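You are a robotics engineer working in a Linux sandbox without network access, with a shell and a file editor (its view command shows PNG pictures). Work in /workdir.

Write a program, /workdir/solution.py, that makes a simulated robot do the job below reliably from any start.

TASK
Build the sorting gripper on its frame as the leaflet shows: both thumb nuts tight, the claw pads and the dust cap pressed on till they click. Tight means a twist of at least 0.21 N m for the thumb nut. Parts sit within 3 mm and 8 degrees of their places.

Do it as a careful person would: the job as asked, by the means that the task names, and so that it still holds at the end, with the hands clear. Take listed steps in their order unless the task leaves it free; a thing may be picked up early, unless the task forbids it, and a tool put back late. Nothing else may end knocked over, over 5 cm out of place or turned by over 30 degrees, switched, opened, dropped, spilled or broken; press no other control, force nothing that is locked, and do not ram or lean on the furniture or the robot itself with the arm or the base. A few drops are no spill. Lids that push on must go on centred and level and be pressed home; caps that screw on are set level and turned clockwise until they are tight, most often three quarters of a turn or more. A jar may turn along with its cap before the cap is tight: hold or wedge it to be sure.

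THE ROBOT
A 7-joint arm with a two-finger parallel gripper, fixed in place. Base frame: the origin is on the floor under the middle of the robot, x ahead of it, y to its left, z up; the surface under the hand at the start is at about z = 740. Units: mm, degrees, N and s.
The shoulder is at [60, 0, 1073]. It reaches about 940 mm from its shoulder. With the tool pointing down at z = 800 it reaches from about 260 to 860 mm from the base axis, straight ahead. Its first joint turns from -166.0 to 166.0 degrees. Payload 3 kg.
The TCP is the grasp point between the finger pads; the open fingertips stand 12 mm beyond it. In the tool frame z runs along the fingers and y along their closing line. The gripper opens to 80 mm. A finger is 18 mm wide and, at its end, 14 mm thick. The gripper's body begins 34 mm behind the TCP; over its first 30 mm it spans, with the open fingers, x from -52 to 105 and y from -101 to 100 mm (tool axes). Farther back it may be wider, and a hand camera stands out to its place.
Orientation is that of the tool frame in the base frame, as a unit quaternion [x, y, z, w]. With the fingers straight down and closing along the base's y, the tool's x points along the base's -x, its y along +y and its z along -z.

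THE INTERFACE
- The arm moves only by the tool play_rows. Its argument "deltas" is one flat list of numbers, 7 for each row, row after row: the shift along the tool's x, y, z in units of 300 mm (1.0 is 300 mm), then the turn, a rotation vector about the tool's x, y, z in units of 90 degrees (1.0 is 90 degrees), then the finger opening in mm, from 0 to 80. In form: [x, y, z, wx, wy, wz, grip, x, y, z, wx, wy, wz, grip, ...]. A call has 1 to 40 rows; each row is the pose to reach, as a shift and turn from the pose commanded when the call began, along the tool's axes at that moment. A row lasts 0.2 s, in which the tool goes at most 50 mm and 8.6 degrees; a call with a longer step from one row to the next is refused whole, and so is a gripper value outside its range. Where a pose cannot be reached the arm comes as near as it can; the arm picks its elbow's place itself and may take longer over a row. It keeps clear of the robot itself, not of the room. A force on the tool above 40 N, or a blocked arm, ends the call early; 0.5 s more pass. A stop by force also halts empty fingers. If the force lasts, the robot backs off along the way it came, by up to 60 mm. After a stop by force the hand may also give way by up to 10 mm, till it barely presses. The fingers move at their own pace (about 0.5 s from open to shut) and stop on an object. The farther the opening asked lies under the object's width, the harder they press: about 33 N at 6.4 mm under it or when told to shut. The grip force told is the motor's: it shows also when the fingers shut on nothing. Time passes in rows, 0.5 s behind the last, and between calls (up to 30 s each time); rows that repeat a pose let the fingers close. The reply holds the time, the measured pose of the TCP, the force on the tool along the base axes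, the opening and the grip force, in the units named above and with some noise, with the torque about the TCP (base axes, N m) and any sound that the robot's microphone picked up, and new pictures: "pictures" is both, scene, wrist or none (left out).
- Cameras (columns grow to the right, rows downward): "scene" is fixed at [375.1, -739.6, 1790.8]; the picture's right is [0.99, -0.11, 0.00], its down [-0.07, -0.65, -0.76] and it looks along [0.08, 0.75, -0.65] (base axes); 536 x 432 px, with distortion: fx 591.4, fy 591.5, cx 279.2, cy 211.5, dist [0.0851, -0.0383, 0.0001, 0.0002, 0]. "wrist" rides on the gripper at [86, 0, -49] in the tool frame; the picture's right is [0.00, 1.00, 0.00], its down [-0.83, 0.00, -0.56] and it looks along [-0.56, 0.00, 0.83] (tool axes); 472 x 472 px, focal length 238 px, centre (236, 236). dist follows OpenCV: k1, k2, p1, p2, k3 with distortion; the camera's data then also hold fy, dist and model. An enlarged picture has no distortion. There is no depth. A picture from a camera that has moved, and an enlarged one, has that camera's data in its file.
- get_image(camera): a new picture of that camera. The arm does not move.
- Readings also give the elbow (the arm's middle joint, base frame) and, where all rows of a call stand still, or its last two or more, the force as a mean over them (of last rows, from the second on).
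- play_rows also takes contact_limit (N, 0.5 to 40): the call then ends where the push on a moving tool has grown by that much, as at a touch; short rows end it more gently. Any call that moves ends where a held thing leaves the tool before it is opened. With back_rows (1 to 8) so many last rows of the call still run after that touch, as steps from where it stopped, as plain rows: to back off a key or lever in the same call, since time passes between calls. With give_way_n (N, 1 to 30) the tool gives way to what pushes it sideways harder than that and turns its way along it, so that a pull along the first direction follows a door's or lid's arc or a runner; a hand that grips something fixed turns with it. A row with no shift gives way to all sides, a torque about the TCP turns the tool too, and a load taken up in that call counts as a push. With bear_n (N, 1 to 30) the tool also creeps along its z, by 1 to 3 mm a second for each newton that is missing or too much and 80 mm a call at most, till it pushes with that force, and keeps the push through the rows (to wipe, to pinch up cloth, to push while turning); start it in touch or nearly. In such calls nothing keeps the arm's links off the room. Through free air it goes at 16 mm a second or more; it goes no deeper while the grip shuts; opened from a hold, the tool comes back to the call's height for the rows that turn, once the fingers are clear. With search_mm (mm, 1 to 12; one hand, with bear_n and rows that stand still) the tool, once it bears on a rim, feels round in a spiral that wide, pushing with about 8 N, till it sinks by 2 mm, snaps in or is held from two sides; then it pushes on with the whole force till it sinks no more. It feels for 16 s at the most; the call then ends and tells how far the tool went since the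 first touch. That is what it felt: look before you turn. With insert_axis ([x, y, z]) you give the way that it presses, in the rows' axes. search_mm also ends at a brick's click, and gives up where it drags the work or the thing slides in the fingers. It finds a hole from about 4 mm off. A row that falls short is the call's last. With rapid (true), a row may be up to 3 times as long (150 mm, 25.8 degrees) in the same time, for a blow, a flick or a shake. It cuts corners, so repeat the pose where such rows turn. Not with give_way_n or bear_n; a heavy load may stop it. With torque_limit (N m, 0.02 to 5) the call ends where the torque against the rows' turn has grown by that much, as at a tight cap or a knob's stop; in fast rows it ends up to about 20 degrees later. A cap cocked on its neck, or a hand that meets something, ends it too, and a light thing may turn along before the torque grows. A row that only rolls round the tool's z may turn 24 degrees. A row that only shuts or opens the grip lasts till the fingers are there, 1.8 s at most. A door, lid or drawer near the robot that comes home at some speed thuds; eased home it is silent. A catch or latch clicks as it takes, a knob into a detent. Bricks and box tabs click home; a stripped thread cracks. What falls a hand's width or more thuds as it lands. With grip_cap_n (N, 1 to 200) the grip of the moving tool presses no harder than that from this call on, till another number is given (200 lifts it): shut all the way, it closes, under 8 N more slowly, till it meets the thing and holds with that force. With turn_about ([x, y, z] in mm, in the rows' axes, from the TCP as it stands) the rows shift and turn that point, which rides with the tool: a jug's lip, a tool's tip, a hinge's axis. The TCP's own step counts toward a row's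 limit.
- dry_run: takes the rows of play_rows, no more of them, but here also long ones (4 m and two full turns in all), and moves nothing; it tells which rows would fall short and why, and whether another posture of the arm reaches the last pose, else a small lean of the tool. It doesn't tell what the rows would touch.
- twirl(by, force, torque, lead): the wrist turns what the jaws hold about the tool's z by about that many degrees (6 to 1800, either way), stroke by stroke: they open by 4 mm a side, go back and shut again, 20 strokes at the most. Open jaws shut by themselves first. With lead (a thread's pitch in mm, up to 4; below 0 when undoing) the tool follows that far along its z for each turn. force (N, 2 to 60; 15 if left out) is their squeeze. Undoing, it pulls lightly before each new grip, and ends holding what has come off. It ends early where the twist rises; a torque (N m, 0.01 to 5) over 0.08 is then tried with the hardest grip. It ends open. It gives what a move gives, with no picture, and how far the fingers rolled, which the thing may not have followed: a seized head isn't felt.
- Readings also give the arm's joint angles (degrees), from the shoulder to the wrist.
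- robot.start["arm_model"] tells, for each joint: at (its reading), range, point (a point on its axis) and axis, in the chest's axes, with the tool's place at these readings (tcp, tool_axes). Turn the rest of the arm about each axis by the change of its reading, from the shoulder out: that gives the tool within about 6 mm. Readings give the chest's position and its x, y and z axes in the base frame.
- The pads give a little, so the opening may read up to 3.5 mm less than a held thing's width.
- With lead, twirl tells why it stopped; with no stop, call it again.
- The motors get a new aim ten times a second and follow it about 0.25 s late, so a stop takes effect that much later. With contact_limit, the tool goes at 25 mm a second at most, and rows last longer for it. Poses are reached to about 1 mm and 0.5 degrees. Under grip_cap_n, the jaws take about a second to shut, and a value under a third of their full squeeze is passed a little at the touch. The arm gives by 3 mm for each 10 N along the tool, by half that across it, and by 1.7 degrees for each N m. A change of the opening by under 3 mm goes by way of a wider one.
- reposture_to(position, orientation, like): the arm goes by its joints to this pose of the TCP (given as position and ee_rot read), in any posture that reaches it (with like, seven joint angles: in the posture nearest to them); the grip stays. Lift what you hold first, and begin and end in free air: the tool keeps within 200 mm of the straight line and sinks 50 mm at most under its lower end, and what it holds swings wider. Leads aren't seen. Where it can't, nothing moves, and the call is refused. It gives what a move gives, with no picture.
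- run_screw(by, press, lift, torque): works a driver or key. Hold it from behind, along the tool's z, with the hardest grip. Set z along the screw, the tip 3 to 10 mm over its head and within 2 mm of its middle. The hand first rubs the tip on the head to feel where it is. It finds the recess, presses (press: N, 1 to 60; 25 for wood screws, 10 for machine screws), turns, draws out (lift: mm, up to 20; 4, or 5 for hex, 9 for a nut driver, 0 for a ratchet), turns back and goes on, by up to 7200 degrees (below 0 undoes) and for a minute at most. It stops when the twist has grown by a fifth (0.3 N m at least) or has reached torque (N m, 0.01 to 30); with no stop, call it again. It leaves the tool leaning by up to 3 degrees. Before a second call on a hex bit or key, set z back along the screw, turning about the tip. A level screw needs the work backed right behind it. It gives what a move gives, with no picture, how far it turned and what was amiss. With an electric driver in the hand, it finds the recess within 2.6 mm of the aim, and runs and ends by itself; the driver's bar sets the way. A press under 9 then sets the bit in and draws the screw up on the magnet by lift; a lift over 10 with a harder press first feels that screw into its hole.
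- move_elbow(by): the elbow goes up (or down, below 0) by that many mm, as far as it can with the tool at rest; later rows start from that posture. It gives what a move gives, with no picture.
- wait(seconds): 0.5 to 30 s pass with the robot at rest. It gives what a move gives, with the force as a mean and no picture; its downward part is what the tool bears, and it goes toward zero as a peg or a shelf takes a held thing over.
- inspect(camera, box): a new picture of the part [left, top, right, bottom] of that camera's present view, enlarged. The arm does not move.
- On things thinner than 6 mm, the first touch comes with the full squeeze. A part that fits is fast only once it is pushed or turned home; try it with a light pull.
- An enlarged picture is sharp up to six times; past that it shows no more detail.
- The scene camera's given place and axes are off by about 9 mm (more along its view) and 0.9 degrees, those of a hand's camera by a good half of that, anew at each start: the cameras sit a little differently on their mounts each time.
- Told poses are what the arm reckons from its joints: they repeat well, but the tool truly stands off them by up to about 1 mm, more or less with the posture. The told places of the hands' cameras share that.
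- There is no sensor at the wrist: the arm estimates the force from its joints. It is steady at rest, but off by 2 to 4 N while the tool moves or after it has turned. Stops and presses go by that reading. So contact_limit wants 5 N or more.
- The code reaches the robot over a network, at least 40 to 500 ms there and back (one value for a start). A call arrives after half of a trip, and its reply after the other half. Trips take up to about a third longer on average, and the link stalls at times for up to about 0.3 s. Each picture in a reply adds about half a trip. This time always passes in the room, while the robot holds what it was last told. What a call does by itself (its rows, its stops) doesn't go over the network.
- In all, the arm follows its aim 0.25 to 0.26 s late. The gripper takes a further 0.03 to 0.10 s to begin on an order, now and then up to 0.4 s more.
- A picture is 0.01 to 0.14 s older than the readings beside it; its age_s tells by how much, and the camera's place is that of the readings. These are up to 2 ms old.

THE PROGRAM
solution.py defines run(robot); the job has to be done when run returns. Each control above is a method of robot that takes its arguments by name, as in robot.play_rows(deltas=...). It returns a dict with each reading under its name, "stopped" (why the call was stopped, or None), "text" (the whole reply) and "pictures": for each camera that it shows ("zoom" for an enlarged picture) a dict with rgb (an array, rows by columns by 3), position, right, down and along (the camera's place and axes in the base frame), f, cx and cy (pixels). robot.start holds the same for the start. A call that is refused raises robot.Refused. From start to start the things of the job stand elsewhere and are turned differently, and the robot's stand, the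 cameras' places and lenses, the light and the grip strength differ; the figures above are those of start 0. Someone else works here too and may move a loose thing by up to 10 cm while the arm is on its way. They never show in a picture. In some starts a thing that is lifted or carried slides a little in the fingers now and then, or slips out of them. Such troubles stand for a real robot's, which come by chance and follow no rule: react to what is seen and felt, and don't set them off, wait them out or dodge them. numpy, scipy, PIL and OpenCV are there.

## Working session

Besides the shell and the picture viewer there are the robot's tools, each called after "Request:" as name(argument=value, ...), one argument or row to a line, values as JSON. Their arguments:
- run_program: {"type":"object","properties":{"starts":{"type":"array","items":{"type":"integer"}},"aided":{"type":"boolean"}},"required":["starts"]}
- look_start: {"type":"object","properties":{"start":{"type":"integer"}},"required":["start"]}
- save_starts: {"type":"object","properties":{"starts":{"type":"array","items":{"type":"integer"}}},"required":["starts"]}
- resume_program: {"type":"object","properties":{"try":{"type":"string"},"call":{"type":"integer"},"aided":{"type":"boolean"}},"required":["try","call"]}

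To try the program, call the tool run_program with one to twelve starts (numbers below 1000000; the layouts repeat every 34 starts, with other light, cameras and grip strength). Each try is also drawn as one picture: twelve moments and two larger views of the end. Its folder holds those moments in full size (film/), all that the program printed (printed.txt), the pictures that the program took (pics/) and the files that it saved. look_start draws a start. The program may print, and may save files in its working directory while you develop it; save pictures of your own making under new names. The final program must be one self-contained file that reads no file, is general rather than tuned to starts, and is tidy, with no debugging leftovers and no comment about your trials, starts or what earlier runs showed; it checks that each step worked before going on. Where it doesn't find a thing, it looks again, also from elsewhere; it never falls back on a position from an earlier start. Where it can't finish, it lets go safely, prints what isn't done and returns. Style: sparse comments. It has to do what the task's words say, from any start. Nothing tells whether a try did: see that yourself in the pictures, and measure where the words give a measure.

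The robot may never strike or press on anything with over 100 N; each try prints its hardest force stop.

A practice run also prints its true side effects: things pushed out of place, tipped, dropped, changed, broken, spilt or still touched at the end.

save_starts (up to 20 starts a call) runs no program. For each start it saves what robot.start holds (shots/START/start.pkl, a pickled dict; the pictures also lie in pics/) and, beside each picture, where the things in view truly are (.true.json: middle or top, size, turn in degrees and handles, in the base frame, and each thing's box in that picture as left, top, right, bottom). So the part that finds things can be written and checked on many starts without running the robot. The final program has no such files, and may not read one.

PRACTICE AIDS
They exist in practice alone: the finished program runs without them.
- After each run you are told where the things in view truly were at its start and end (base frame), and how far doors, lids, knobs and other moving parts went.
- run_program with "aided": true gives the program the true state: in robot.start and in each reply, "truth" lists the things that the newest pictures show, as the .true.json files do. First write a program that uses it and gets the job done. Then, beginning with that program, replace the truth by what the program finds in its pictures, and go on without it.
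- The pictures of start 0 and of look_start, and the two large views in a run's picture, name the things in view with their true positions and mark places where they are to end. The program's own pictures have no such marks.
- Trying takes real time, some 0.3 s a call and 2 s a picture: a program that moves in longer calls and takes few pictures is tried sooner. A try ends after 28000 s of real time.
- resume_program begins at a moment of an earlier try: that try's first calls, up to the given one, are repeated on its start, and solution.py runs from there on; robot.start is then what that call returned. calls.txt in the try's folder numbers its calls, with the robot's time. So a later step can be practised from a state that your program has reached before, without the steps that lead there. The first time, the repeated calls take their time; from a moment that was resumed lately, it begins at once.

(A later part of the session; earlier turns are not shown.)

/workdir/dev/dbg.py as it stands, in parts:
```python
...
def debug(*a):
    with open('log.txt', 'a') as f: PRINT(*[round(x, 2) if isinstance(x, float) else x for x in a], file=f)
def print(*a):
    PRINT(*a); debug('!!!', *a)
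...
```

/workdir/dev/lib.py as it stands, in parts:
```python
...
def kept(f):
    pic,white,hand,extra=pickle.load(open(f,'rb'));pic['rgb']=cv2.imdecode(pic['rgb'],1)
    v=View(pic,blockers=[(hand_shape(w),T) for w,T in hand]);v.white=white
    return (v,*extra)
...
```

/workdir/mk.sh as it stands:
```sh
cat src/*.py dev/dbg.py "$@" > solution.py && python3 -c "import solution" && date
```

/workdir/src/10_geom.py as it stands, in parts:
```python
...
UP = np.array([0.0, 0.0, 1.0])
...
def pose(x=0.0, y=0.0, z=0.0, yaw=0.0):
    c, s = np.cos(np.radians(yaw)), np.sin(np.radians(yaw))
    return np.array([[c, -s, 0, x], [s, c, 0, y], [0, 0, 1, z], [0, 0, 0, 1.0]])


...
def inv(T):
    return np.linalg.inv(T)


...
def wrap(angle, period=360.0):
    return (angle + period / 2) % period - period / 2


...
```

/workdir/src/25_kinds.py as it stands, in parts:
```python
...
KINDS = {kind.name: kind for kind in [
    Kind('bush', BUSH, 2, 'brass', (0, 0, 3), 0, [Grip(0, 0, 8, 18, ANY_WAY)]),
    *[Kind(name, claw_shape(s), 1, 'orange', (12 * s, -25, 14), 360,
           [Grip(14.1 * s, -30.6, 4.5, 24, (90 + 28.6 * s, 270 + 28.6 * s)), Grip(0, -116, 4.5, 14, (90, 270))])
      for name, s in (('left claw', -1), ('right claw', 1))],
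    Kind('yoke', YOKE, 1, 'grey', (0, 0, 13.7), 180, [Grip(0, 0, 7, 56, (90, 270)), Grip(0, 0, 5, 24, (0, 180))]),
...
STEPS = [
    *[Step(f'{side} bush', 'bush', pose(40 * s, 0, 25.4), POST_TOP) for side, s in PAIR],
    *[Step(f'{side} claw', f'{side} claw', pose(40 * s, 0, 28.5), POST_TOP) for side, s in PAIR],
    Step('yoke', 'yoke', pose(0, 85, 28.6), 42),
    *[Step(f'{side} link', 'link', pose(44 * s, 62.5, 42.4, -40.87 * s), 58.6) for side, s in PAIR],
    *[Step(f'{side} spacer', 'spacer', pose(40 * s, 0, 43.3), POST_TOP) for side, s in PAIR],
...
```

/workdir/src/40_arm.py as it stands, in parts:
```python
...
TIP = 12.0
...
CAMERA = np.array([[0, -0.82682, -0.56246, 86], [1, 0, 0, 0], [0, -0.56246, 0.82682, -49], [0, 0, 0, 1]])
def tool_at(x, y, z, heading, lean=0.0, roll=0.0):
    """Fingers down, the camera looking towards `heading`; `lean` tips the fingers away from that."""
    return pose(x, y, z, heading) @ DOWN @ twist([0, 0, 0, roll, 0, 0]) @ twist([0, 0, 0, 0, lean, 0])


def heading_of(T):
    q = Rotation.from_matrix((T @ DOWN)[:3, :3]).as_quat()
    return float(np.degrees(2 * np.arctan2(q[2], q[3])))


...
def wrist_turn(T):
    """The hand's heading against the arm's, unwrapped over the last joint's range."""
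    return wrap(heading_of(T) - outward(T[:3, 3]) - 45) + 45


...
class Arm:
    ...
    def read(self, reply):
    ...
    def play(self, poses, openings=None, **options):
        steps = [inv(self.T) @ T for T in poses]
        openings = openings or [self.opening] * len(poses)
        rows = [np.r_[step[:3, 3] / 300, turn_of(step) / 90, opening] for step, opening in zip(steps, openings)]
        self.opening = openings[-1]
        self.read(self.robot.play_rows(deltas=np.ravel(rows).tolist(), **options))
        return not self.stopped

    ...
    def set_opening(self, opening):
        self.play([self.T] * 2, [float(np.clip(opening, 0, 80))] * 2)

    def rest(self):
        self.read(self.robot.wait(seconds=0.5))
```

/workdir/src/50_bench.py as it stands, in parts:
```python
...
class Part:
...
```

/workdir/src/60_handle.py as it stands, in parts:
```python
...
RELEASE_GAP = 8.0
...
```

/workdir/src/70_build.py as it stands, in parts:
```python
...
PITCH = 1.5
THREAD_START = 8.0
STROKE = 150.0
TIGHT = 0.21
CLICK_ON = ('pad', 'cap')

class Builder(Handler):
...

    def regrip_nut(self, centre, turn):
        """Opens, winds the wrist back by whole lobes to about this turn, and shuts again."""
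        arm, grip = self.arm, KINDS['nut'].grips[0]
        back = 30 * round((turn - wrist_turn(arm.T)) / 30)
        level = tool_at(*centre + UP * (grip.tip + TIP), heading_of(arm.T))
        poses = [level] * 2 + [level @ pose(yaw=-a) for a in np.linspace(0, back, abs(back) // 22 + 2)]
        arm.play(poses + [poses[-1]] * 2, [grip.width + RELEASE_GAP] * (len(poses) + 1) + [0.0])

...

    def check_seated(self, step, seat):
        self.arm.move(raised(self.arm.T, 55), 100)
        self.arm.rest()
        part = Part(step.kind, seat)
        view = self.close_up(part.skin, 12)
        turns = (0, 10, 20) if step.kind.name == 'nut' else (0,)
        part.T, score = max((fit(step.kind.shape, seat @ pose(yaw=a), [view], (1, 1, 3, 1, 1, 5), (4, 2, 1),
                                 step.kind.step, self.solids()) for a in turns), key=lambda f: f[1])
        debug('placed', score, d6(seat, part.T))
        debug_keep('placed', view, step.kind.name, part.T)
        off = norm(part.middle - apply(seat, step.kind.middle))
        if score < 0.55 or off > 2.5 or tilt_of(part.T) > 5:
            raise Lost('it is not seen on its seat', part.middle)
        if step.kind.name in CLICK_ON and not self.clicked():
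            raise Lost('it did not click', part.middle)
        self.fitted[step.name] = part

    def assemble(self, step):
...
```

```bash
cd /workdir && cat dev/lib.py dev/t13.py && ls runs/015_start34 | head -20 && grep -n -A60 "===== left nut" runs/015_start34/log.txt | cut -c1-220 | head -130
```

```text
import glob,pickle,sys,json,time
for f in sorted(glob.glob('src/*.py')): exec(compile(open(f).read(),f,'exec'))
sys.path.insert(0,'.');from mont import mont
np.set_printoptions(precision=2,suppress=True,linewidth=160)
def draw(v,items,step=1.5,gam=.7):
    im=(255*(v.rgb[...,::-1]/255.)**gam).astype('uint8').copy()
    for sh,T in items:
        P,_=visible_edges(sh,T,v,step)
        for q in v.project(apply(T,P)): im[int(round(q[1])),int(round(q[0]))]=(0,255,0)
    return im
def truth(s):
    d={}
    for c in ('scene','wrist'):
        for x in json.load(open(f'shots/{s%34}/pics/000_{c}.true.json'))['things']: d[tuple(x['centre'])]=x
    return list(d.values())
def debug(*a): print(*[round(x, 2) if isinstance(x, float) else x for x in a])
def debug_keep(*a): pass
def kept(f):
    pic,white,hand,extra=pickle.load(open(f,'rb'));pic['rgb']=cv2.imdecode(pic['rgb'],1)
    v=View(pic,blockers=[(hand_shape(w),T) for w,T in hand]);v.white=white
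    return (v,*extra)
def debug_reply(r): pass
def d6(A, B): return np.r_[(inv(A) @ B)[:3, 3], turn_of(inv(A) @ B)]
exec(open('dev/lib.py').read())
FR=pickle.load(open('dev/frames2.pkl','rb'))
class R: pass
def bench(s,cls=None):
    r=R();r.start=pickle.load(open(f'shots/{s}/start.pkl','rb'))
    b=(cls or Handler)(r);b.frame,b.leaflet=FR[s][:2]
    for x in truth(s):
        for k in KINDS.values():
            if x['name'].endswith(k.name) or x['name'].startswith(k.name): b.loose.append(Part(k,pose(*x['centre'][:2],TABLE,x['yaw'])@pose(*-k.middle[:2])))
    return b
if __name__=='__main__':
  for s in map(int,sys.argv[1:]) if sys.argv[1:] else range(34):
    b=bench(s);out=[];t0=time.time();n=len(b.loose)
    b.arm.T=b.over_frame(-320,-95,330,90)
    def go(T,tag):
        try: b.route(T)
        except Setback: out.append('NOROUTE '+tag)
        b.arm.T=T
    for st in STEPS:
        c=[p for p in b.loose if p.kind is st.kind]
        gs=b.seating_grasps(st)
        if gs[0][1].lean: out.append(f'LEANSEAT {st.name}')
        if c:
            p=min(c,key=lambda p:norm(p.middle-(b.frame@st.seat)[:3,3]));g=b.best_grasp(gs,p,p.T)
            if not g:
                g=next(b.fetching_grasps(p),None)
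                if g:
                    p.T=p.T@g.swing
                    b.arm.opening=b.arm.width=g.opening
                    go(raised(p.T@g.G,45+.4*p.kind.radius),'f');b.loose.remove(p);b.held=Part(p.kind,inv(g.G));b.arm.T=raised(p.T@g.G,40)
                    room=b.room_for_hand(p.T@g.G,g.opening,0)
                    pl=b.free_place(p,g.G,g.grip.width+8,gs)
                    out.append(f'{st.name} r{distance_out(p.middle):.0f} L{g.lean} S{g.skew} g{st.kind.grips.index(g.grip)} c{room:.0f} mv{norm(d6(p.T,pl)[:3]):.0f}/{d6(p.T,pl)[5]:.0f}')
                    b.arm.opening=b.arm.width=g.grip.width
                    go(raised(pl@g.G,40),'c');b.held=None;b.loose.append(p)
                    p.T=pl;g=b.best_grasp(gs,p,pl)
                else: out.append(f'FAIL {st.name} r{distance_out(p.middle):.0f} yaw-out {wrap(yaw_of(p.T)-outward(p.middle)):.0f}')
            if g:
                b.arm.opening=b.arm.width=g.opening
                go(raised(p.T@g.G,45+.4*p.kind.radius),'p '+st.name)
            b.loose.remove(p)
            if g:
                S,c=b.seat_for(st,b.frame@st.seat,g.G,g.grip.width)
                b.arm.opening=b.arm.width=g.grip.width
                b.held=Part(p.kind,inv(g.G));b.arm.T=raised(p.T@g.G,40);go(raised(S@g.G,st.drop+12),'s '+st.name);b.held=None
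        b.fitted[st.name]=Part(st.kind,b.frame@st.seat)
    print(s,round(time.time()-t0),out,flush=True)
calls.txt
film
film.png
k001_leaflet.pkl
k002_survey.pkl
k003_survey.pkl
k004_table.pkl
k005_hand.pkl
k006_placed.pkl
k007_table.pkl
k008_hand.pkl
k009_placed.pkl
k010_table.pkl
k011_hand.pkl
k012_placed.pkl
k013_table.pkl
k014_hand.pkl
k015_placed.pkl
k016_table.pkl
k017_hand.pkl
97:===== left nut 500.0 [59.0, 19.6, -9.5, 124.3, 4.5, 36.3, 1.4]
98-table 0.9 1.0 [-0.96  0.07  0.    0.    0.    0.56]
99-grip 30.8 32.2 [ 0.12 -0.68 -0.5   0.11  0.03 -0.06]
100-   ~ 514.5 ['stopped in row 11: the held thing left the tool'] [-0.2, -1.8, 0.7]
101-!!! left nut: it slipped out of the fingers
102:===== left nut 515.7 [38.2, 16.2, -6.4, 144.5, 4.8, 19.4, -43.4]
103-survey [('nut', 0.56)] 5
104-table 0.9 1.0 [-0.15 -0.15  0.    0.    0.    0.12]
105-grip 30.8 32.8 [-0.15  0.46  0.3  -0.18 -0.18 -0.37]
106-hand 0.9 [0.07 0.06 1.86 0.05 0.   0.19] 30.5
107-frame 0.81 [-0.43 -0.25 -0.24  0.    0.    0.04]
108-   ~ 543.5 ['stopped in row 5: touch'] [0.0, 0.2, 0.9]
109-   ~ 544.8 ['stopped in row 3: touch'] [0.7, -0.3, 1.5]
110-in [ 0.31  0.16 -8.38  0.03  0.36 -0.11]
111-pull 0.0 [-1.4, 4.4, -5.1]
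112-stroke 7.4 [-0.18 -0.15 21.04] -24 30.8 -0.08 [-0.7, 2.7, -5.5]
113-stroke 6.8 [-0.39 -0.36 21.94] -24 30.8 -0.04 [2.7, 1.7, -1.5]
114-stroke 6.1 [-0.67 -1.07 19.94] -24 30.5 -0.35 [3.6, 2.5, -4.3]
115-stroke 5.5 [-0.67 -1.63 19.84] -24 30.5 -0.1 [8.3, 6.0, -3.6]
116-stroke 4.9 [-0.81 -1.49 19.64] -24 31.5 -0.2 [12.1, 6.9, -4.6]
117-stroke 4.2 [-0.74 -1.56 18.84] -24 30.8 -0.11 [17.3, 11.5, -3.4]
118-stroke 3.6 [-0.53 -0.93 18.24] -24 30.8 -0.19 [20.5, 10.0, -4.4]
119-   ~ 601.4 ['stopped in row 3: the torque grew by the amount asked'] [0.1, 4.1, -0.9]
120-stroke 3.0 [ 7.74  1.28 17.34] 86 31.0 0.24 [0.1, 4.1, -0.9]
121-stroke 2.4 [-0.46 -0.01 17.74] -33 31.2 -0.35 [-0.5, 3.4, -1.5]
122-stroke 1.8 [-0.6  -0.29 15.44] -33 31.0 -0.23 [2.7, 4.5, -5.4]
123-stroke 1.1 [-0.74 -0.86 15.44] -33 31.2 -0.18 [4.7, 2.4, -4.7]
124-stroke 0.5 [-0.81 -1.07 15.64] -33 30.8 0.06 [8.6, 7.4, -4.7]
125-stroke -0.1 [-1.66 -2.63 13.84] -33 30.5 -0.29 [15.9, 11.4, -4.0]
126-stroke -0.8 [-1.02 -1.56 16.14] -33 30.8 -0.19 [20.4, 10.7, -3.9]
127-   ~ 641.5 ['stopped in row 5: the force on the tool passed its limit at 44 N (the readings are from after the stop)'] [4.2, 4.9, -0.6]
128-stroke -1.4 [ 6.83 -6.01 14.94] 39 31.0 -0.22 [4.2, 4.9, -0.6]
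129-wring [-0.12 -0.16 -0.16 -0.32 -0.19 -0.21 -0.19 -0.27 -0.15 -0.21 -0.17 -0.39 -0.31] [-0.3  -0.28 -0.24 -0.24]
130-stroke -2.0 [-0.46  0.13 14.54] -29 31.5 -0.22 [1.2, 3.3, -2.7]
131-wring [-0.12 -0.11 -0.1   0.02  0.09 -0.02 -0.06 -0.25 -0.24 -0.18  0.01 -0.15  0.03] [-0.03 -0.06 -0.04 -0.01]
132-stroke -2.6 [-0.6  -0.29 14.74] -39 31.5 -0.26 [3.6, 2.6, -4.6]
133-wring [-0.09 -0.08  0.04 -0.05  0.   -0.07 -0.03 -0.06  0.01  0.04 -0.07  0.02  0.07] [-0.12 -0.12 -0.08 -0.04]
134-stroke -3.2 [-0.25 -0.79 14.84] -18 31.5 -0.03 [4.2, 7.2, -3.9]
135-   ~ 722.0 ['stopped in row 10: the force on the tool passed its limit at 40 N (the readings are from after the stop)'] [-0.6, 1.3, -1.0]
136-wring [ 0.29  0.35  0.31  0.21 -0.02 -0.05  0.18  0.2   0.24  0.4   0.51  0.62] [0.17 0.15 0.15 0.12]
137-placed 0.92 [-0.84  1.06  1.57  0.24 -0.6  32.82]
138-===== right nut 741.0 [44.2, 13.6, 9.6, 133.7, -4.5, 33.1, -33.4]
139-table 0.9 1.0 [-0.04 -0.36  0.    0.    0.   -0.42]
140-grip 30.8 32.0 [ 0.75 -0.08 -0.1  -0.51 -0.05  0.18]
141-hand 0.88 [ 0.39  0.06  0.03  0.33  0.   -0.43] 30.8
142-frame 0.66 [-0.39  0.05 -0.58  0.    0.    0.14]
143-   ~ 762.8 ['stopped in row 4: touch'] [-0.1, -0.6, 0.2]
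144-   ~ 764.1 ['stopped in row 3: touch'] [-0.1, -0.4, 1.5]
145-in [ 0.34  0.38 -8.44  0.25  0.14  0.32]
146-pull 0.0 [0.1, 4.1, -4.4]
147-stroke 7.4 [-0.29  0.01 22.18] -16 30.8 -0.12 [0.5, 1.9, -4.5]
148-stroke 6.8 [-0.46  0.15 21.08] -16 30.5 0.04 [-0.7, 0.5, -4.3]
149-stroke 6.1 [-0.43  0.25 20.68] -16 30.8 -0.38 [1.1, 0.2, -1.1]
150-stroke 5.5 [-0.5   0.37 19.58] -16 30.8 0.03 [0.1, -1.2, -2.7]
151-stroke 4.9 [-0.43  0.25 18.88] -16 30.8 -0.23 [0.8, -4.5, -2.7]
152-stroke 4.2 [-0.52  0.69 19.08] -16 30.5 -0.29 [-3.1, -4.9, -1.3]
153-stroke 3.6 [-0.41  0.35 17.78] -16 30.8 -0.1 [-4.4, -8.1, 0.0]
154-   ~ 819.7 ['stopped in row 12: the force on the tool passed its limit at 40 N (the readings are from after the stop)'] [-0.7, -0.2, 0.1]
155-stroke 3.0 [-0.61  1.13 17.58] -16 31.2 -0.27 [-4.1, 0.3, -2.6]
156-stroke 2.4 [-0.69  0.84 16.68] -15 30.8 -0.28 [-9.5, -3.4, -1.0]
157-stroke 1.8 [-1.24  3.05 15.98] -16 30.8 -0.14 [-16.6, -11.7, 3.3]
158-stroke 1.1 [-0.74  2.2  13.68] -16 30.5 -0.04 [-19.8, -12.7, -1.3]
159-   ~ 845.6 ['stopped in row 8: the force on the tool passed its limit at 43 N (the readings are from after the stop)'] [0.5, 1.0, -1.6]
160-stroke 0.5 [-0.6   0.4  14.18] 26 30.5 -0.17 [0.5, 1.0, -1.6]
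161-wring [-0.38 -0.32 -0.09 -0.36 -0.24 -0.17 -0.29 -0.31 -0.32 -0.33 -0.37 -0.37 -0.41] [-0.25 -0.29 -0.3  -0.31]
162-stroke -0.1 [-0.62 -0.42 13.98] -44 30.8 0.02 [3.1, 2.1, -5.6]
```

```bash
cd /workdir && for s in 34 36 37 39 56 58; do echo == $s; grep -n -B3 '!!!' runs/015_start$s/log.txt | grep -E '!!!|left the tool' | cut -c1-200 | head -14; done
```

```text
== 34
80:!!! cover: it slipped out of the fingers
85-   ~ 448.1 ['stopped in row 12: the held thing left the tool'] [3.6, -2.5, 1.1]
86:!!! cover: it slipped out of the fingers
100-   ~ 514.5 ['stopped in row 11: the held thing left the tool'] [-0.2, -1.8, 0.7]
101:!!! left nut: it slipped out of the fingers
203:!!! The gripper is built.
== 36
30:!!! right claw: it is not where it was
112:!!! left nut: the nut came off its post
153:!!! left nut: it would not go onto its seat
193:!!! left nut: it would not go onto its seat
233:!!! left nut: it would not go onto its seat
274:!!! left nut: it would not go onto its seat
315:!!! left nut: it would not go onto its seat
316:!!! Stopped: gave up on the left nut
317:!!! Not done: left nut, right nut, cap, left pad, right pad
== 37
34-   ~ 190.7 ['stopped in row 11: the held thing left the tool'] [-1.2, -1.3, 0.0]
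35:!!! right claw: it slipped out of the fingers
40:!!! right claw: it is not where it was
45:!!! right claw: it is not where it was
55:!!! right claw: it is not where it was
65:!!! right claw: it is not where it was
70:!!! right claw: it is not where it was
71:!!! Stopped: gave up on the right claw
72:!!! Not done: right claw, yoke, left link, right link, left spacer, right spacer, cover, left nut, right nut, cap, left pad, right pad
== 39
39:!!! yoke: it is not where it was
111:!!! left nut: the nut came off its post
147:!!! left nut: it would not go onto its seat
179:!!! left nut: it would not go onto its seat
202:!!! left nut: it has slid too far in the fingers
242:!!! left nut: it would not go onto its seat
282:!!! left nut: it would not go onto its seat
283:!!! Stopped: gave up on the left nut
284:!!! Not done: left nut, right nut, cap, left pad, right pad
== 56
218:!!! The gripper is built.
== 58
55:!!! right link: the fingers missed it
86:!!! cover: it is not where it was
201:!!! The gripper is built.
```

```bash
cd /workdir && sed -n 92,113p runs/015_start36/log.txt | cut -c1-200; echo; sed -n 92,112p runs/015_start39/log.txt | cut -c1-200; echo; grep -n "===== left nut" runs/015_start56/log.txt; sed -n 1,3p runs/015_start56/calls.txt | cut -c1-200; ls dev/m*.py; cat dev/mkstate.py dev/st.py dev/m5.py | cut -c1-220 | head -80
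```

```text
frame 0.77 [ 0.02 -0.39  0.25  0.    0.    0.01]
   ~ 422.8 ['stopped in row 5: touch'] [-1.5, -0.8, -0.6]
   ~ 423.8 ['stopped in row 2: touch'] [-0.3, -0.6, 0.0]
in [ 0.77  0.08 -7.89  0.02 -0.21 -0.01]
pull 0.0 [5.9, -3.9, -3.1]
stroke 7.4 [-0.45 -0.07 24.95] -33 30.4 -0.02 [5.8, -4.6, 2.3]
stroke 6.8 [-1.37 -0.27 20.75] -34 30.6 0.12 [5.4, -3.0, 3.3]
stroke 6.1 [-2.51 -0.7  21.15] -33 30.6 0.21 [14.4, -2.6, 2.4]
stroke 5.5 [-4.8  -1.34 20.25] -33 30.6 0.05 [26.1, -1.0, 3.3]
   ~ 459.7 ['stopped in row 3: the torque grew by the amount asked'] [1.6, 0.4, 1.4]
stroke 4.9 [ 5.21 -8.58 20.75] 74 30.6 0.25 [1.6, 0.4, 1.4]
stroke 4.2 [-0.83 -0.41 19.45] -16 30.6 0.14 [4.4, -1.8, 4.0]
stroke 3.6 [-1.31 -0.58 18.55] -16 30.6 0.21 [8.6, 1.7, 3.5]
stroke 3.0 [-1.17 -0.61 17.65] -16 30.6 0.13 [11.2, -1.7, 3.5]
stroke 2.4 [-1.9  -1.15 16.55] -16 30.6 0.07 [21.5, -1.1, 0.9]
stroke 1.8 [-0.39 -0.16 17.45] -16 30.6 0.23 [20.0, 1.9, 1.4]
stroke 1.1 [-0.01  0.18 14.75] -16 30.6 0.15 [20.7, 1.7, 3.4]
stroke 0.5 [-4.18 -2.6  14.55] -16 30.2 0.08 [36.0, 2.3, -1.1]
   ~ 508.9 ['stopped in row 4: the torque grew by the amount asked'] [-12.0, 14.8, 1.5]
stroke -0.1 [ 21.18 -11.53  15.05] 98 0.0 -0.07 [-12.0, 14.8, 1.5]
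!!! left nut: the nut came off its post
===== left nut 508.9 [23.3, 33.1, -3.5, 111.2, 4.2, 36.3, -100.8]

table 0.89 1.0 [-1.08  0.81  0.    0.    0.    1.13]
grip 30.4 44.5 [-0.4  -0.19 -0.36 -0.01  0.09 -0.13]
table 0.88 1.0 [-0.04 -0.21  0.    0.    0.   -0.08]
grip 30.5 44.7 [ 0.27  0.1  -0.5  -0.18 -0.37  0.05]
hand 0.9 [-0.5   0.11  0.3   0.16 -0.   -0.46] 30.5
frame 0.78 [ 0.16  0.03  0.21  0.    0.   -0.01]
   ~ 522.6 ['stopped in row 3: touch'] [0.0, -1.2, -1.9]
   ~ 524.1 ['stopped in row 4: touch'] [0.4, 0.6, 0.6]
   ~ 525.5 ['stopped in row 3: touch'] [0.5, -0.3, 0.0]
in [ 0.05  0.1  -7.69 -0.3  -0.35  0.31]
pull 0.0 [1.7, 4.9, -3.6]
stroke 7.4 [-0.3   0.37 25.39] -24 30.4 -0.06 [-4.6, 0.0, 2.5]
stroke 6.8 [-0.03  0.6  20.89] -24 30.6 -0.13 [-3.5, -3.2, 2.3]
stroke 6.1 [-0.35  1.73 20.59] -23 30.6 0.0 [-8.2, -4.9, 4.2]
stroke 5.5 [-0.63  2.63 19.89] -23 30.6 -0.01 [-14.3, -8.5, 8.4]
stroke 4.9 [-0.47  2.07 18.69] -23 30.6 -0.08 [-20.4, -11.7, 6.1]
stroke 4.2 [-1.18  4.84 17.69] -23 30.5 -0.38 [-30.1, -20.2, 10.6]
   ~ 577.6 ['stopped in row 3: the force on the tool passed its limit at 40 N (the readings are from after the stop)'] [13.2, 0.4, -0.4]
stroke 3.6 [-13.69 -19.97  20.19] 107 0.0 -0.15 [13.2, 0.4, -0.4]
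!!! left nut: the nut came off its post
===== left nut 577.6 [17.0, 40.0, 35.6, 108.6, -35.1, 42.0, -84.3]

83:===== left nut 393.3 [9.3, 19.4, 6.1, 124.2, -3.2, 36.4, 17.3]
1 4.4 s play_rows
2 5.6 s wait
3 5.8 s get_image
dev/m1.py
dev/m2.py
dev/m3.py
dev/m4.py
dev/m5.py
dev/mkstate.py
exec(open('dev/lib.py').read())
v,name,T,aT,G=kept('runs/009_start22/k043_hand.pkl')
v2,F=kept('runs/009_start22/k044_frame.pkl')
v3,L0,L=kept('runs/009_start22/k001_leaflet.pkl')
m=inv(aT@CAMERA)@v.T
print('F=np.array(%s)\nH=np.array(%s)\nM=np.array(%s)\nL=np.array(%s)'%(F.tolist(),(inv(aT)@T).tolist(),m.tolist(),L.tolist()))
F=np.array([[-0.0010728176683942234, 0.9999994245309595, 0.0, 554.4994637892165], [-0.9999994245309596, -0.0010728176683942236, 0.0, 149.85113418063142], [0.0, 0.0, 1.0, 740.1966336472422], [0.0, 0.0, 0.0, 1.0]])
H=np.array([[-0.2530887118098374, 0.9674333702412223, -0.004333370298880495, -1.396273120669548], [0.9674382730889327, 0.2530990297516419, 0.0020171518240569776, -0.019214992912850448], [0.0030482318056369428, -0.0036817
M=np.array([[0.9999757659204331, -0.0056576762273183685, 0.004056879533591566, -1.4592447727312106], [0.005648396078558444, 0.9999851195819401, 0.002300498147684903, -4.008260451186629], [-0.004069834639209257, -0.002277
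L=np.array([[0.1871525360443887, 0.5018879018879141, -0.8444421011476757, 799.154960746999], [-0.9823004911389851, 0.08885617736930866, -0.16489489031326257, 135.96150793274288], [-0.007724853413671549, 0.860356387598686
def run(robot):
    b=Bench(robot);a=b.arm
    def st(tag): debug(tag,a.reply['clock'],round(wrist_turn(a.T),1),a.reply['moment'][2],a.width)
    def series(step,n):
        m=[]
        for i in range(n):
            a.play([a.T@pose(yaw=step)]) if step else a.rest()
            m.append(a.reply['moment'][2])
        debug(step,round(wrist_turn(a.T),1),a.width,np.array(m),float(np.mean(m)))
    series(0,10)
    a.set_opening(0);series(0,6)
    series(1.5,8);series(0,10)
    for k in range(4): series(3,8)
    a.set_opening(40);series(0,10)
```

```bash
cd /workdir && sed -n 76,96p runs/015_start34/log.txt | cut -c1-200; awk '$2>400 && $2<456' runs/015_start34/calls.txt | tr '\n' ';'; echo; awk '$2>500 && $2<517' runs/015_start34/calls.txt | tr '\n' ';'; echo;  sed -n 30,40p runs/015_start37/log.txt | cut -c1-200;  awk '$2>176 && $2<193' runs/015_start37/calls.txt | tr '\n' ';'; grep -h '^hand' runs/015_start3[47]/log.txt | cut -c1-80; ls runs/015_start34 | grep -v pkl
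```

```text
placed 0.91 [-0.04  0.41  0.13 -0.05 -0.23 -0.64]
===== cover 402.0 [58.1, 16.1, -12.2, 135.2, 6.9, 29.3, -4.5]
table 0.74 1.0 [-0.16 -0.42  0.    0.    0.    0.3 ]
grip 16.0 32.0 [ 0.4  -0.76  0.3   0.1  -0.24 -0.27]
!!! cover: it slipped out of the fingers
===== cover 415.6 [90.7, 45.5, -12.5, 93.6, 12.9, 42.6, 78.8]
survey [('cover', 0.53), ('pad', 0.58), ('nut', 0.58)] 6
table 0.71 1.0 [-0.26 -0.46  0.    0.    0.    0.1 ]
grip 16.0 32.0 [-0.03 -1.12  0.7  -0.02 -0.34  0.1 ]
   ~ 448.1 ['stopped in row 12: the held thing left the tool'] [3.6, -2.5, 1.1]
!!! cover: it slipped out of the fingers
===== cover 449.3 [81.1, 13.7, -11.6, 146.7, 8.7, 19.3, 44.7]
survey [('nut', 0.58)] 6
table 0.72 1.0 [ 0.19 -0.05  0.    0.    0.   -0.03]
grip 16.0 32.6 [ 0.48 -0.44  0.2   0.01  0.11  0.11]
hand 0.65 [ 1.12 -0.72 -0.16 -0.23  0.3   0.34] 16.0
frame 0.89 [ 0.01  0.28 -0.1   0.    0.   -0.19]
   ~ 494.4 ['stopped in row 9: touch'] [0.0, 1.2, -3.3]
   ~ 495.8 ['stopped in row 2: touch'] [-0.9, -0.5, -3.3]
in [ 1.09  0.16 -0.97  0.22  0.11 -0.02]
placed 0.79 [-0.7   0.55 -0.12  0.08  0.07  0.06]
212 400.9 s play_rows;213 402.0 s wait;214 402.1 s inspect;215 406.0 s play_rows;216 407.2 s wait;217 407.4 s inspect;218 409.7 s play_rows;219 411.6 s play_rows;220 412.6 s play_rows;221 413.9 s play_rows;222 415.6 s play_rows;223 418.1 s play_rows;224 419.2 s wait;225 419.4 s get_image;226 419.6 s inspect;227 419.8 s inspect;228 420.1 s inspect;229 420.3 s inspect;230 436.1 s play_rows;231 437.3 s wait;232 437.5 s inspect;233 439.1 s play_rows;234 440.9 s play_rows;235 442.0 s play_rows;236 443.2 s play_rows;237 444.8 s play_rows;238 448.1 s play_rows;239 449.3 s wait;240 451.4 s play_rows;241 452.5 s wait;242 452.7 s get_image;243 452.9 s inspect;244 453.1 s inspect;245 453.4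 s inspect;246 453.6 s inspect;
266 500.3 s inspect;267 503.1 s play_rows;268 504.3 s wait;269 504.4 s inspect;270 505.9 s play_rows;271 507.8 s play_rows;272 508.7 s play_rows;273 509.9 s play_rows;274 511.6 s play_rows;275 514.5 s play_rows;276 515.7 s wait;
placed 0.83 [-0.99 -0.47  0.07 -0.13 -0.26  0.29]
===== right claw 175.9 [23.3, 7.5, -8.5, 151.2, 2.7, 21.7, 40.6]
table 0.87 0.98 [-0.18  0.06  0.    0.    0.   -0.04]
grip 23.5 34.9 [-0.1   0.52  0.    0.43 -0.22  0.2 ]
   ~ 190.7 ['stopped in row 11: the held thing left the tool'] [-1.2, -1.3, 0.0]
!!! right claw: it slipped out of the fingers
===== right claw 191.7 [16.6, -3.4, -18.1, 164.9, -2.8, 18.3, -27.9]
survey [('right claw', 0.46)] 12
fetch 0 0 373.19
table 0.35 0.99 [-1.71 -0.14  0.    0.    0.    0.48]
!!! right claw: it is not where it was
89 179.7 s play_rows;90 180.7 s wait;91 180.8 s inspect;92 182.3 s play_rows;93 184.1 s play_rows;94 185.1 s play_rows;95 186.3 s play_rows;96 187.9 s play_rows;97 190.7 s play_rows;98 191.7 s wait;hand 0.9 [-0.31  0.02  0.16  0.06  0.    0.15] 17.0
hand 0.9 [ 0.01  0.02  0.42  0.19 -0.   -0.02] 17.0
hand 0.83 [-0.29  0.03  0.42 -0.25  0.14 -0.31] 23.5
hand 0.84 [ 0.08 -0.07  0.27  0.03  0.29 -0.08] 23.5
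hand 0.87 [-0.05  0.04  0.13  0.18  0.06 -0.17] 55.2
hand 0.83 [ 0.01  0.06  0.48 -0.06  0.39  0.06] 17.0
hand 0.85 [-0.17  0.02  0.3  -0.11  0.03 -0.04] 17.0
hand 0.86 [ 0.12  0.01  0.04  0.02 -0.    0.04] 20.8
hand 0.86 [ 0.05 -0.    0.2   0.16 -0.    0.04] 20.8
hand 0.65 [ 1.12 -0.72 -0.16 -0.23  0.3   0.34] 16.0
hand 0.9 [0.07 0.06 1.86 0.05 0.   0.19] 30.5
hand 0.88 [ 0.39  0.06  0.03  0.33  0.   -0.43] 30.8
hand 0.97 [-0.49  0.02  0.24 -0.04  0.    0.02] 18.0
hand 0.83 [ 0.06 -0.06  2.2   0.27 -0.    0.62] 28.5
hand 0.84 [-0.24  0.08 -0.1   0.06  0.   -0.17] 28.5
hand 0.88 [ 0.02  0.04  0.18  0.16 -0.    0.02] 17.0
hand 0.92 [-0.24  0.03  0.42  0.12 -0.    0.01] 16.8
hand 0.86 [-0.1   0.15  0.09  0.02  0.57 -0.22] 23.5
calls.txt
film
film.png
log.txt
pics
printed.txt
solution.py
```

```bash
cd /workdir && cat > dev/mkstate.py <<'E'
# usage: mkstate.py RUNDIR 'step name' [occurrence]  -> dev/st.py, prints the call number
exec(open('dev/lib.py').read())
d,name=sys.argv[1:3];occ=int(sys.argv[3]) if sys.argv[3:] else 0
if glob.glob(d+'/k*_leaflet.pkl'):
    v,_,T,aT,G=kept(sorted(glob.glob(d+'/k*_hand.pkl'))[0])
    v2,F,L=kept(sorted(glob.glob(d+'/k*_survey.pkl'))[0])[:3]
    m=inv(aT@CAMERA)@v.T
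    open('dev/st.py','w').write('F=np.array(%s)\nM=np.array(%s)\nL=np.array(%s)\nW=np.array(%s,np.float32)\n'%(F.tolist(),m.tolist(),L.tolist(),v2.white.tolist()))
open('dev/st.py','a').write(f'FIRST={name!r}\n')
clock=[float(l[len('===== '+name):].split()[0]) for l in open(d+'/log.txt') if l.startswith('===== '+name)][occ]
print([l.strip() for l in open(d+'/calls.txt') if abs(float(l.split()[1])-clock)<0.05])
E
cat >> dev/dbg.py <<'E'
def resumed(robot):
    b = Builder(robot)
    b.frame, b.mount, b.leaflet, b.white = F, M, L, W
    n = [s.name for s in STEPS].index(FIRST)
    for s in STEPS[:n]: b.fitted[s.name] = Part(s.kind, F @ s.seat)
    return b, STEPS[n:]
E
python3 dev/mkstate.py runs/015_start34 'left nut' 1
python3 - <<'E'
import re
s=open('src/70_build.py').read()
a=s.index('    def regrip_nut');b=s.index('    def check_seated')
new='''    def wound_back(self, centre, turn):
        """Poses that take the open hand round the nut by whole lobes, to about this turn of the wrist."""
        back = 30 * round((turn - wrist_turn(self.arm.T)) / 30)
        level = tool_at(*centre + UP * (NUT_GRIP.tip + TIP), heading_of(self.arm.T))
        return [level @ pose(yaw=-a) for a in np.linspace(0, back, abs(back) // 22 + 2)] + [level @ pose(yaw=-back)]

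    def stroke(self, centre, sink):
        """One light stroke on the nut, from open fingers to open fingers."""
        back = self.wound_back(centre, 45 + STROKE / 2)
        forth = [back[-1] @ pose(0, 0, sink * t, STROKE * t) for t in [*np.linspace(0, 1, 9), 1]]
        wide, light = NUT_GRIP.width + RELEASE_GAP, NUT_GRIP.width - 3.5
        if not self.arm.play(back + forth + forth[-1:], [wide] * len(back) + [light] * len(forth) + [wide]):
            self.arm.set_opening(wide)
        debug('stroke', self.arm.reply['clock'], self.arm.T[:3, 3] - centre, round(wrist_turn(self.arm.T)), self.arm.width, self.arm.torque, self.arm.reply['contact_force'])

    def screw_down(self, seat):
        arm, centre, sink = self.arm, seat[:3, 3], PITCH * STROKE / 360
        for gap in np.arange(THREAD_START - sink, -sink, -sink):
            self.stroke(centre + UP * max(gap, sink), sink)
        experiment(self, centre)

'''
s=s[:a]+new+s[b:]
s=s.replace("CLICK_ON = ('pad', 'cap')","NUT_GRIP = KINDS['nut'].grips[0]\nCLICK_ON = ('pad', 'cap')")
open('src/70_build.py','w').write(s)
E
cat > dev/m6.py <<'E'
def experiment(b, centre):
    a=b.arm
    for rep in range(2):
        a.play(b.wound_back(centre, 90)); a.rest(); debug('idle', a.torque)
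        a.set_opening(0); a.rest(); debug('shut', a.torque, a.width, a.reply['grip_force'])
        rows=[]
        for i in range(22):
            h=heading_of(a.T)
            a.play([a.T@pose(yaw=3)]); m=a.torque; w=a.width
            if rep: a.rest()
            rows.append((wrap(h-heading_of(a.T)), m, a.torque, w, a.width, *a.reply['contact_force']))
        debug(np.array(rows).T)
        a.set_opening(39); a.rest(); debug('idle', a.torque)
    for k in range(8):
        a.set_opening(0)
        a.play([a.T@pose(yaw=y) for y in (2,4)]); a.rest()
        m,h,j,w=a.torque,heading_of(a.T),a.reply['joint angles'][6],a.width
        a.set_opening(39); a.rest()
        debug('release', w, m-a.torque, wrap(h-heading_of(a.T)), a.reply['joint angles'][6]-j)
    debug(a.reply['text'])
def run(robot):
    b,steps=resumed(robot)
    b.assemble(steps[0])
E
sh mk.sh dev/st.py dev/m6.py
```

```text
['276 515.7 s wait']
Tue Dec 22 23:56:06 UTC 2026
```

Request:
resume_program(
  try="015_start34",
  call=276,
)

```text
start 34: the program crashed; ended at 520 s after 3 calls; force stops 0; side effects: none; picture: runs/016_start34/film.png
truly, at the start (base frame, mm): flanged bush middle [419.0, 630.0, 749.0], turned -6.0 degrees; left claw middle [269.0, 509.0, 755.0], turned -45.0 degrees; drive link middle [626.0, 318.0, 745.0], turned -141.0 degrees; post spacer middle [137.0, 419.0, 749.0], turned -53.0 degrees; flanged bush middle [554.0, 347.0, 749.0], turned -13.0 degrees; right claw middle [462.0, 197.0, 755.0], turned -51.0 degrees; drive link middle [826.0, 66.0, 745.0], turned 139.0 degrees; post spacer middle [22.0, 501.0, 749.0], turned 3.0 degrees; drive yoke middle [652.0, 56.0, 755.0], turned -133.0 degrees; cover plate middle [185.0, 673.0, 754.0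], turned -97.0 degrees; claw pad middle [494.0, 25.0, 749.0], turned 153.0 degrees; thumb nut middle [603.0, 205.0, 748.0], turned -73.0 degrees; claw pad middle [753.0, 315.0, 749.0], turned 90.0 degrees; thumb nut middle [477.0, 91.0, 748.0], turned 109.0 degrees; dust cap middle [636.0, 128.0, 748.0], turned -31.0 degrees
truly, at the end (base frame, mm): left claw middle [313.0, 387.0, 784.0], turned -45.0 degrees; right claw middle [386.0, 313.0, 784.0], turned -45.0 degrees; drive link middle [469.0, 405.0, 788.0], turned -86.0 degrees; drive yoke middle [453.0, 452.0, 784.0], turned -44.0 degrees; cover plate middle [430.0, 431.0, 815.0], turned -45.0 degrees; claw pad middle [494.0, 25.0, 749.0], turned 153.0 degrees; thumb nut middle [513.0, 187.0, 748.0], turned -66.0 degrees; claw pad middle [753.0, 315.0, 749.0], turned 90.0 degrees; thumb nut middle [477.0, 91.0, 748.0], turned 109.0 degrees; dust cap middle [636.0, 128.0, 748.0], turned -31.0 degrees
Traceback (most recent call last):
  File "solution.py", line 1431, in run
    b.assemble(steps[0])
    ~~~~~~~~~~^^^^^^^^^^
  File "solution.py", line 1340, in assemble
    self.take(step, last_seen)
    ~~~~~~~~~^^^^^^^^^^^^^^^^^
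  File "solution.py", line 1212, in take
    part = self.find(step, last_seen)
  File "solution.py", line 1115, in find
    self.survey_from(*stations.pop(0))
    ~~~~~~~~~~~~~~~~^^^^^^^^^^^^^^^^^^
  File "solution.py", line 987, in survey_from
    view = self.mosaic()
  File "solution.py", line 908, in mosaic
    piece = self.enlarged(np.multiply(middle, size), size / 4 + 2)
  File "solution.py", line 885, in enlarged
    size = len(self.robot.start['pictures']['wrist']['rgb'])
               ~~~~~~~~~~~~~~~~~~~~~~~~~~~~^^^^^^^^^
KeyError: 'wrist'
```

```bash
cd /workdir && sed -i "s/^def resumed(robot):/def resumed(robot):\n    robot.start['pictures'] = robot.get_image(camera='wrist')['pictures']/" dev/dbg.py && sh mk.sh dev/st.py dev/m6.py
```

```text
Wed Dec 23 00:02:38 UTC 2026
```

Request:
resume_program(
  try="015_start34",
  call=276,
)

```text
start 34: the program ran to its end; ended at 759 s after 163 calls; force stops 1, the hardest at 40 N; side effects: none; picture: runs/017_start34/film.png
truly, at the start (base frame, mm): flanged bush middle [419.0, 630.0, 749.0], turned -6.0 degrees; left claw middle [269.0, 509.0, 755.0], turned -45.0 degrees; drive link middle [626.0, 318.0, 745.0], turned -141.0 degrees; post spacer middle [137.0, 419.0, 749.0], turned -53.0 degrees; flanged bush middle [554.0, 347.0, 749.0], turned -13.0 degrees; right claw middle [462.0, 197.0, 755.0], turned -51.0 degrees; drive link middle [826.0, 66.0, 745.0], turned 139.0 degrees; post spacer middle [22.0, 501.0, 749.0], turned 3.0 degrees; drive yoke middle [652.0, 56.0, 755.0], turned -133.0 degrees; cover plate middle [185.0, 673.0, 754.0], turned -97.0 degrees; claw pad middle [494.0, 25.0, 749.0], turned 153.0 degrees; thumb nut middle [603.0, 205.0, 748.0],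 turned -73.0 degrees; claw pad middle [753.0, 315.0, 749.0], turned 90.0 degrees; thumb nut middle [477.0, 91.0, 748.0], turned 109.0 degrees; dust cap middle [636.0, 128.0, 748.0], turned -31.0 degrees
truly, at the end (base frame, mm): left claw middle [313.0, 387.0, 784.0], turned -45.0 degrees; drive link middle [406.0, 468.0, 788.0], turned 175.0 degrees; post spacer middle [364.0, 421.0, 792.0], turned -112.0 degrees; right claw middle [386.0, 313.0, 784.0], turned -45.0 degrees; drive link middle [469.0, 405.0, 788.0], turned -86.0 degrees; post spacer middle [421.0, 364.0, 792.0], turned -68.0 degrees; drive yoke middle [453.0, 452.0, 784.0], turned -44.0 degrees; cover plate middle [430.0, 431.0, 815.0], turned -45.0 degrees; claw pad middle [494.0, 25.0, 749.0], turned 153.0 degrees; thumb nut middle [364.0, 421.0, 815.0], turned 91.0 degrees; claw pad middle [753.0, 315.0, 749.0], turned 90.0 degrees; thumb nut middle [477.0, 91.0, 748.0], turned 109.0 degrees; dust cap middle [636.0, 128.0, 748.0], turned -31.0 degrees; leaflet middle [673.0, 645.0, 873.0], turned -56.0 degrees
```

```bash
cd /workdir && cat runs/017_start34/log.txt | cut -c1-250
```

```text
===== left nut 515.7 [38.2, 16.2, -6.4, 144.5, 4.8, 19.4, -43.4]
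survey [('nut', 0.6), ('pad', 0.58)] 5
table 0.9 1.0 [-0.5  -0.06  0.    0.    0.    0.41]
grip 30.8 31.8 [ 1.01 -0.37  0.6  -0.29  0.14 -0.09]
hand 0.92 [ 0.49  0.04  0.12  0.23 -0.    0.04] 30.8
frame 0.83 [-0.24 -0.6  -0.47  0.    0.    0.04]
   ~ 544.7 ['stopped in row 3: touch'] [0.4, 0.6, 0.6]
   ~ 545.9 ['stopped in row 3: touch'] [0.0, -0.7, 0.9]
in [ -0.67   0.93 -12.95  -0.14  -0.02  -0.16]
   ~ 551.8 ['the tool went since the first touch: [1.3, 0.5, -4.4]', 'stopped in row 5: it sank and bears again, or is held from two sides'] [0.1, -0.1, -0.4]
search [ 0.51 -0.24 -8.56  0.23 -0.    0.06]
pull 0.0 [-1.7, 3.2, -5.4]
stroke 565.3 [ 0.24 -0.34 13.8 ] -25 38.8 -0.23 [0.3, 2.6, -4.0]
stroke 570.8 [ 0.74  0.26 14.92] -24 38.8 -0.3 [-2.1, 3.0, -5.1]
stroke 576.0 [-0.26 -0.34 14.55] -24 38.8 -0.1 [-1.5, 3.8, -4.1]
stroke 581.8 [-0.66  0.36 14.07] -25 38.8 -0.04 [-1.2, 2.4, -4.5]
stroke 587.2 [ 0.34  0.16 14.7 ] -25 38.8 -0.19 [-1.6, 2.0, -4.7]
stroke 592.7 [-0.36 -0.34 14.52] -25 38.8 -0.23 [-1.1, 4.1, -4.6]
stroke 598.1 [ 0.44  0.26 13.75] -24 38.8 -0.02 [-1.6, 3.4, -6.3]
stroke 603.5 [-0.46 -0.54 14.97] -24 38.8 -0.25 [-0.9, 2.8, -5.0]
stroke 609.0 [ 0.24  0.16 14.4 ] -24 38.8 -0.12 [-1.5, 2.9, -4.7]
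stroke 614.5 [ 0.54  0.36 14.62] -24 38.8 0.0 [-1.3, 3.0, -5.0]
stroke 620.2 [-0.46 -0.34 14.15] -25 38.8 -0.21 [-0.5, 2.9, -4.9]
stroke 625.6 [ 0.04  0.16 14.35] -25 38.8 0.01 [-1.5, 2.4, -4.7]
   ~ 628.7 ['stopped in row 11: the force on the tool passed its limit at 40 N (the readings are from after the stop)'] [-1.8, -0.1, -1.7]
stroke 630.0 [-0.26  0.16 14.95] 126 38.8 -0.09 [-2.2, -0.2, -1.7]
idle -0.13
shut -0.24 30.5 31.9
[[ 3.2   3.15  2.75  3.19  2.83  3.02  3.03  2.92  2.97  3.28  2.67  2.99  3.05  2.89  3.28  2.77  3.33  2.85  3.16  2.92  2.92  3.24]
 [-0.34  0.09  0.06 -0.12 -0.03 -0.14 -0.09 -0.11 -0.09 -0.03 -0.01 -0.13 -0.12  0.04 -0.29 -0.09 -0.18 -0.11 -0.21 -0.07 -0.27 -0.17]
 [-0.34  0.09  0.06 -0.12 -0.03 -0.14 -0.09 -0.11 -0.09 -0.03 -0.01 -0.13 -0.12  0.04 -0.29 -0.09 -0.18 -0.11 -0.21 -0.07 -0.27 -0.17]
 [30.5  30.5  30.5  30.5  30.5  30.5  30.5  30.5  30.5  30.5  30.5  30.5  30.5  30.5  30.5  30.5  30.5  30.5  30.5  30.5  30.5  30.5 ]
 [30.5  30.5  30.5  30.5  30.5  30.5  30.5  30.5  30.5  30.5  30.5  30.5  30.5  30.5  30.5  30.5  30.5  30.5  30.5  30.5  30.5  30.5 ]
 [-1.4  -1.1  -0.9  -0.9  -0.7  -1.4  -0.8  -0.7  -0.9  -0.8  -0.2  -1.6  -1.8  -1.   -2.3  -1.5  -1.   -0.8  -1.1   0.1  -1.1  -2.1 ]
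 [ 0.9   0.3   0.9  -1.   -0.8  -1.9   0.8   0.    1.9   1.8  -0.1   1.   -0.4   3.3   0.1   0.4   1.4   1.7   0.4   1.3   2.3   0.5 ]
 [-1.4  -0.3   0.   -0.7  -0.4   1.3  -1.5  -0.7  -1.5  -1.4   0.1   0.1  -1.5  -1.   -0.6  -1.4  -1.3  -2.2  -2.3  -3.4  -3.7  -3.5 ]]
idle -0.27
idle -0.08
shut 0.02 30.8 31.6
[[ 2.79  2.94  3.23  2.98  2.92  2.92  3.23  2.77  3.09  2.83  3.31  2.64  3.02  3.19  3.17  3.08  2.76  2.75  3.24  3.08  2.85  3.01]
 [ 0.02  0.12 -0.16 -0.03 -0.32 -0.03 -0.03  0.01 -0.13  0.02  0.02 -0.07  0.07 -0.01  0.   -0.37 -0.25 -0.26 -0.13 -0.13 -0.12 -0.13]
 [-0.03  0.1   0.   -0.04 -0.2  -0.05 -0.05 -0.08 -0.1  -0.03  0.02  0.03  0.01 -0.03 -0.21 -0.4  -0.39 -0.28 -0.2  -0.08 -0.13 -0.09]
 [30.8  30.8  30.8  30.8  30.8  30.8  30.8  30.8  30.8  30.8  30.8  30.8  30.8  30.8  30.8  30.8  30.8  30.8  30.8  30.8  30.8  30.8 ]
 [30.8  30.8  30.8  30.8  30.8  30.8  30.8  30.8  30.8  30.8  30.8  30.8  30.8  30.8  30.8  30.8  30.8  30.8  30.8  30.8  30.8  30.8 ]
 [-2.7  -2.   -2.3  -2.6  -2.3  -1.2  -1.6  -1.6  -1.4  -1.8  -2.7  -1.9  -1.   -1.9  -2.7  -2.   -2.3  -1.8  -1.3  -0.9  -2.1  -1.8 ]
 [ 0.5  -0.4  -1.5  -1.4   0.4   1.4  -0.3  -0.5   0.5   0.7  -0.7   1.    1.2  -1.    0.6   1.2   1.6   1.2   1.4   0.5   0.2   2.4 ]
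 [-1.9  -2.2  -2.3  -1.   -1.2  -1.1   0.2  -0.2  -0.5  -1.2  -1.1  -0.9  -1.5  -1.2  -1.2  -2.5  -2.7  -2.5  -1.8  -1.4  -2.2  -2.7 ]]
idle -0.1
release 30.8 -0.1 0.0 0.0
release 30.8 0.06 0.16 0.0
release 30.8 0.06 0.0 0.0
release 30.8 -0.08 0.0 0.0
release 30.8 0.08 0.0 0.0
release 30.8 0.16 0.0 0.0
release 30.8 0.13 0.0 0.0
release 30.8 -0.12 0.47 0.5
clock: 755.8
position: [364.3, 420.5, 820.6]
ee_rot: [-0.388, 0.921, 0.0, -0.002]
contact_force: [-2.1, 1.9, -3.5]
mean force: [-2.01, 1.91, -3.49]
moment: [-0.35, -0.35, -0.2]
grip_width: 38.8
grip_force: 0.0
joint angles: [58.9, 21.2, -4.4, 133.1, 3.8, 26.0, 5.7]
elbow: [164.0, 160.1, 1337.9]
chest position: [0.1, 0.0, 1073.1]
chest axes: [[1.0, 0.0, 0.0], [0.0, 1.0, 0.0], [0.0, 0.0, 1.0]]
stops so far: 1, the hardest at 40 N
placed 0.92 [ 0.03  0.62  1.95  1.16 -0.27 16.04]
```

```bash
cd /workdir && tail -5 runs/017_start34/calls.txt; cat > dev/m6.py <<'E'
def experiment(b, centre):
    a=b.arm
    for rep in range(2):
        a.play(b.wound_back(centre, 90)); a.rest(); debug('idle', a.torque)
        a.set_opening(0); a.rest(); debug('shut', a.torque, a.width, a.reply['grip_force'])
        rows=[];j0=a.reply['joint angles'][6]
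        for i in range(22):
            a.play([a.T@pose(yaw=3)]); m=a.torque; w=a.width
            if rep: a.rest()
            rows.append((3*i+3-(a.reply['joint angles'][6]-j0), m, a.torque, w, a.width, *a.reply['contact_force']))
        debug(np.array(rows).T)
        a.set_opening(39); a.rest(); debug('idle', a.torque)
    for k in range(10):
        a.set_opening(0)
        a.play([a.T@pose(yaw=y) for y in (2,4)]); a.rest()
        m,h,j,w=a.torque,heading_of(a.T),a.reply['joint angles'][6],a.width
        a.set_opening(39); a.rest()
        debug('release', w, m-a.torque, wrap(h-heading_of(a.T)), a.reply['joint angles'][6]-j)
    a.play(b.wound_back(centre, 90))
    r=b.robot.twirl(by=120,force=30,torque=0.3,lead=1.5)
    debug(r['text'])
def run(robot):
    b,steps=resumed(robot)
    experiment(b,b.arm.T[:3,3]-UP*15)
    b.check_seated(steps[0],F@steps[0].seat)
E
sh mk.sh dev/st.py dev/m6.py
```

```text
435 754.6 s play_rows
436 755.8 s wait
437 757.4 s play_rows
438 758.6 s wait
439 758.8 s inspect
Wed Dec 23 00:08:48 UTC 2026
```

Request:
resume_program(
  try="017_start34",
  call=436,
)

```text
start 34: the program ran to its end; ended at 911 s after 134 calls; force stops 1, the hardest at 40 N; side effects: none; picture: runs/018_start34/film.png
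truly, at the start (base frame, mm): flanged bush middle [419.0, 630.0, 749.0], turned -6.0 degrees; left claw middle [269.0, 509.0, 755.0], turned -45.0 degrees; drive link middle [626.0, 318.0, 745.0], turned -141.0 degrees; post spacer middle [137.0, 419.0, 749.0], turned -53.0 degrees; flanged bush middle [554.0, 347.0, 749.0], turned -13.0 degrees; right claw middle [462.0, 197.0, 755.0], turned -51.0 degrees; drive link middle [826.0, 66.0, 745.0], turned 139.0 degrees; post spacer middle [22.0, 501.0, 749.0], turned 3.0 degrees; drive yoke middle [652.0, 56.0, 755.0], turned -133.0 degrees; cover plate middle [185.0, 673.0, 754.0], turned -97.0 degrees; claw pad middle [494.0, 25.0, 749.0], turned 153.0 degrees; thumb nut middle [603.0, 205.0, 748.0], turned -73.0 degrees; claw pad middle [753.0, 315.0, 749.0], turned 90.0 degrees; thumb nut middle [477.0, 91.0, 748.0], turned 109.0 degrees; dust cap middle [636.0, 128.0, 748.0], turned -31.0 degrees
truly, at the end (base frame, mm): left claw middle [313.0, 387.0, 784.0], turned -45.0 degrees; drive link middle [406.0, 468.0, 788.0], turned 175.0 degrees; right claw middle [387.0, 313.0, 784.0], turned -45.0 degrees; drive link middle [469.0, 405.0, 788.0], turned -86.0 degrees; post spacer middle [421.0, 364.0, 792.0], turned -68.0 degrees; drive yoke middle [453.0, 452.0, 784.0], turned -44.0 degrees; cover plate middle [430.0, 431.0, 815.0], turned -45.0 degrees; claw pad middle [494.0, 25.0, 749.0], turned 153.0 degrees; thumb nut middle [364.0, 421.0, 815.0], turned 13.0 degrees; claw pad middle [753.0, 315.0, 749.0], turned 90.0 degrees; thumb nut middle [477.0, 91.0, 748.0], turned 109.0 degrees; dust cap middle [636.0, 128.0, 748.0], turned -31.0 degrees; leaflet middle [673.0, 645.0, 873.0], turned -56.0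 degrees
```

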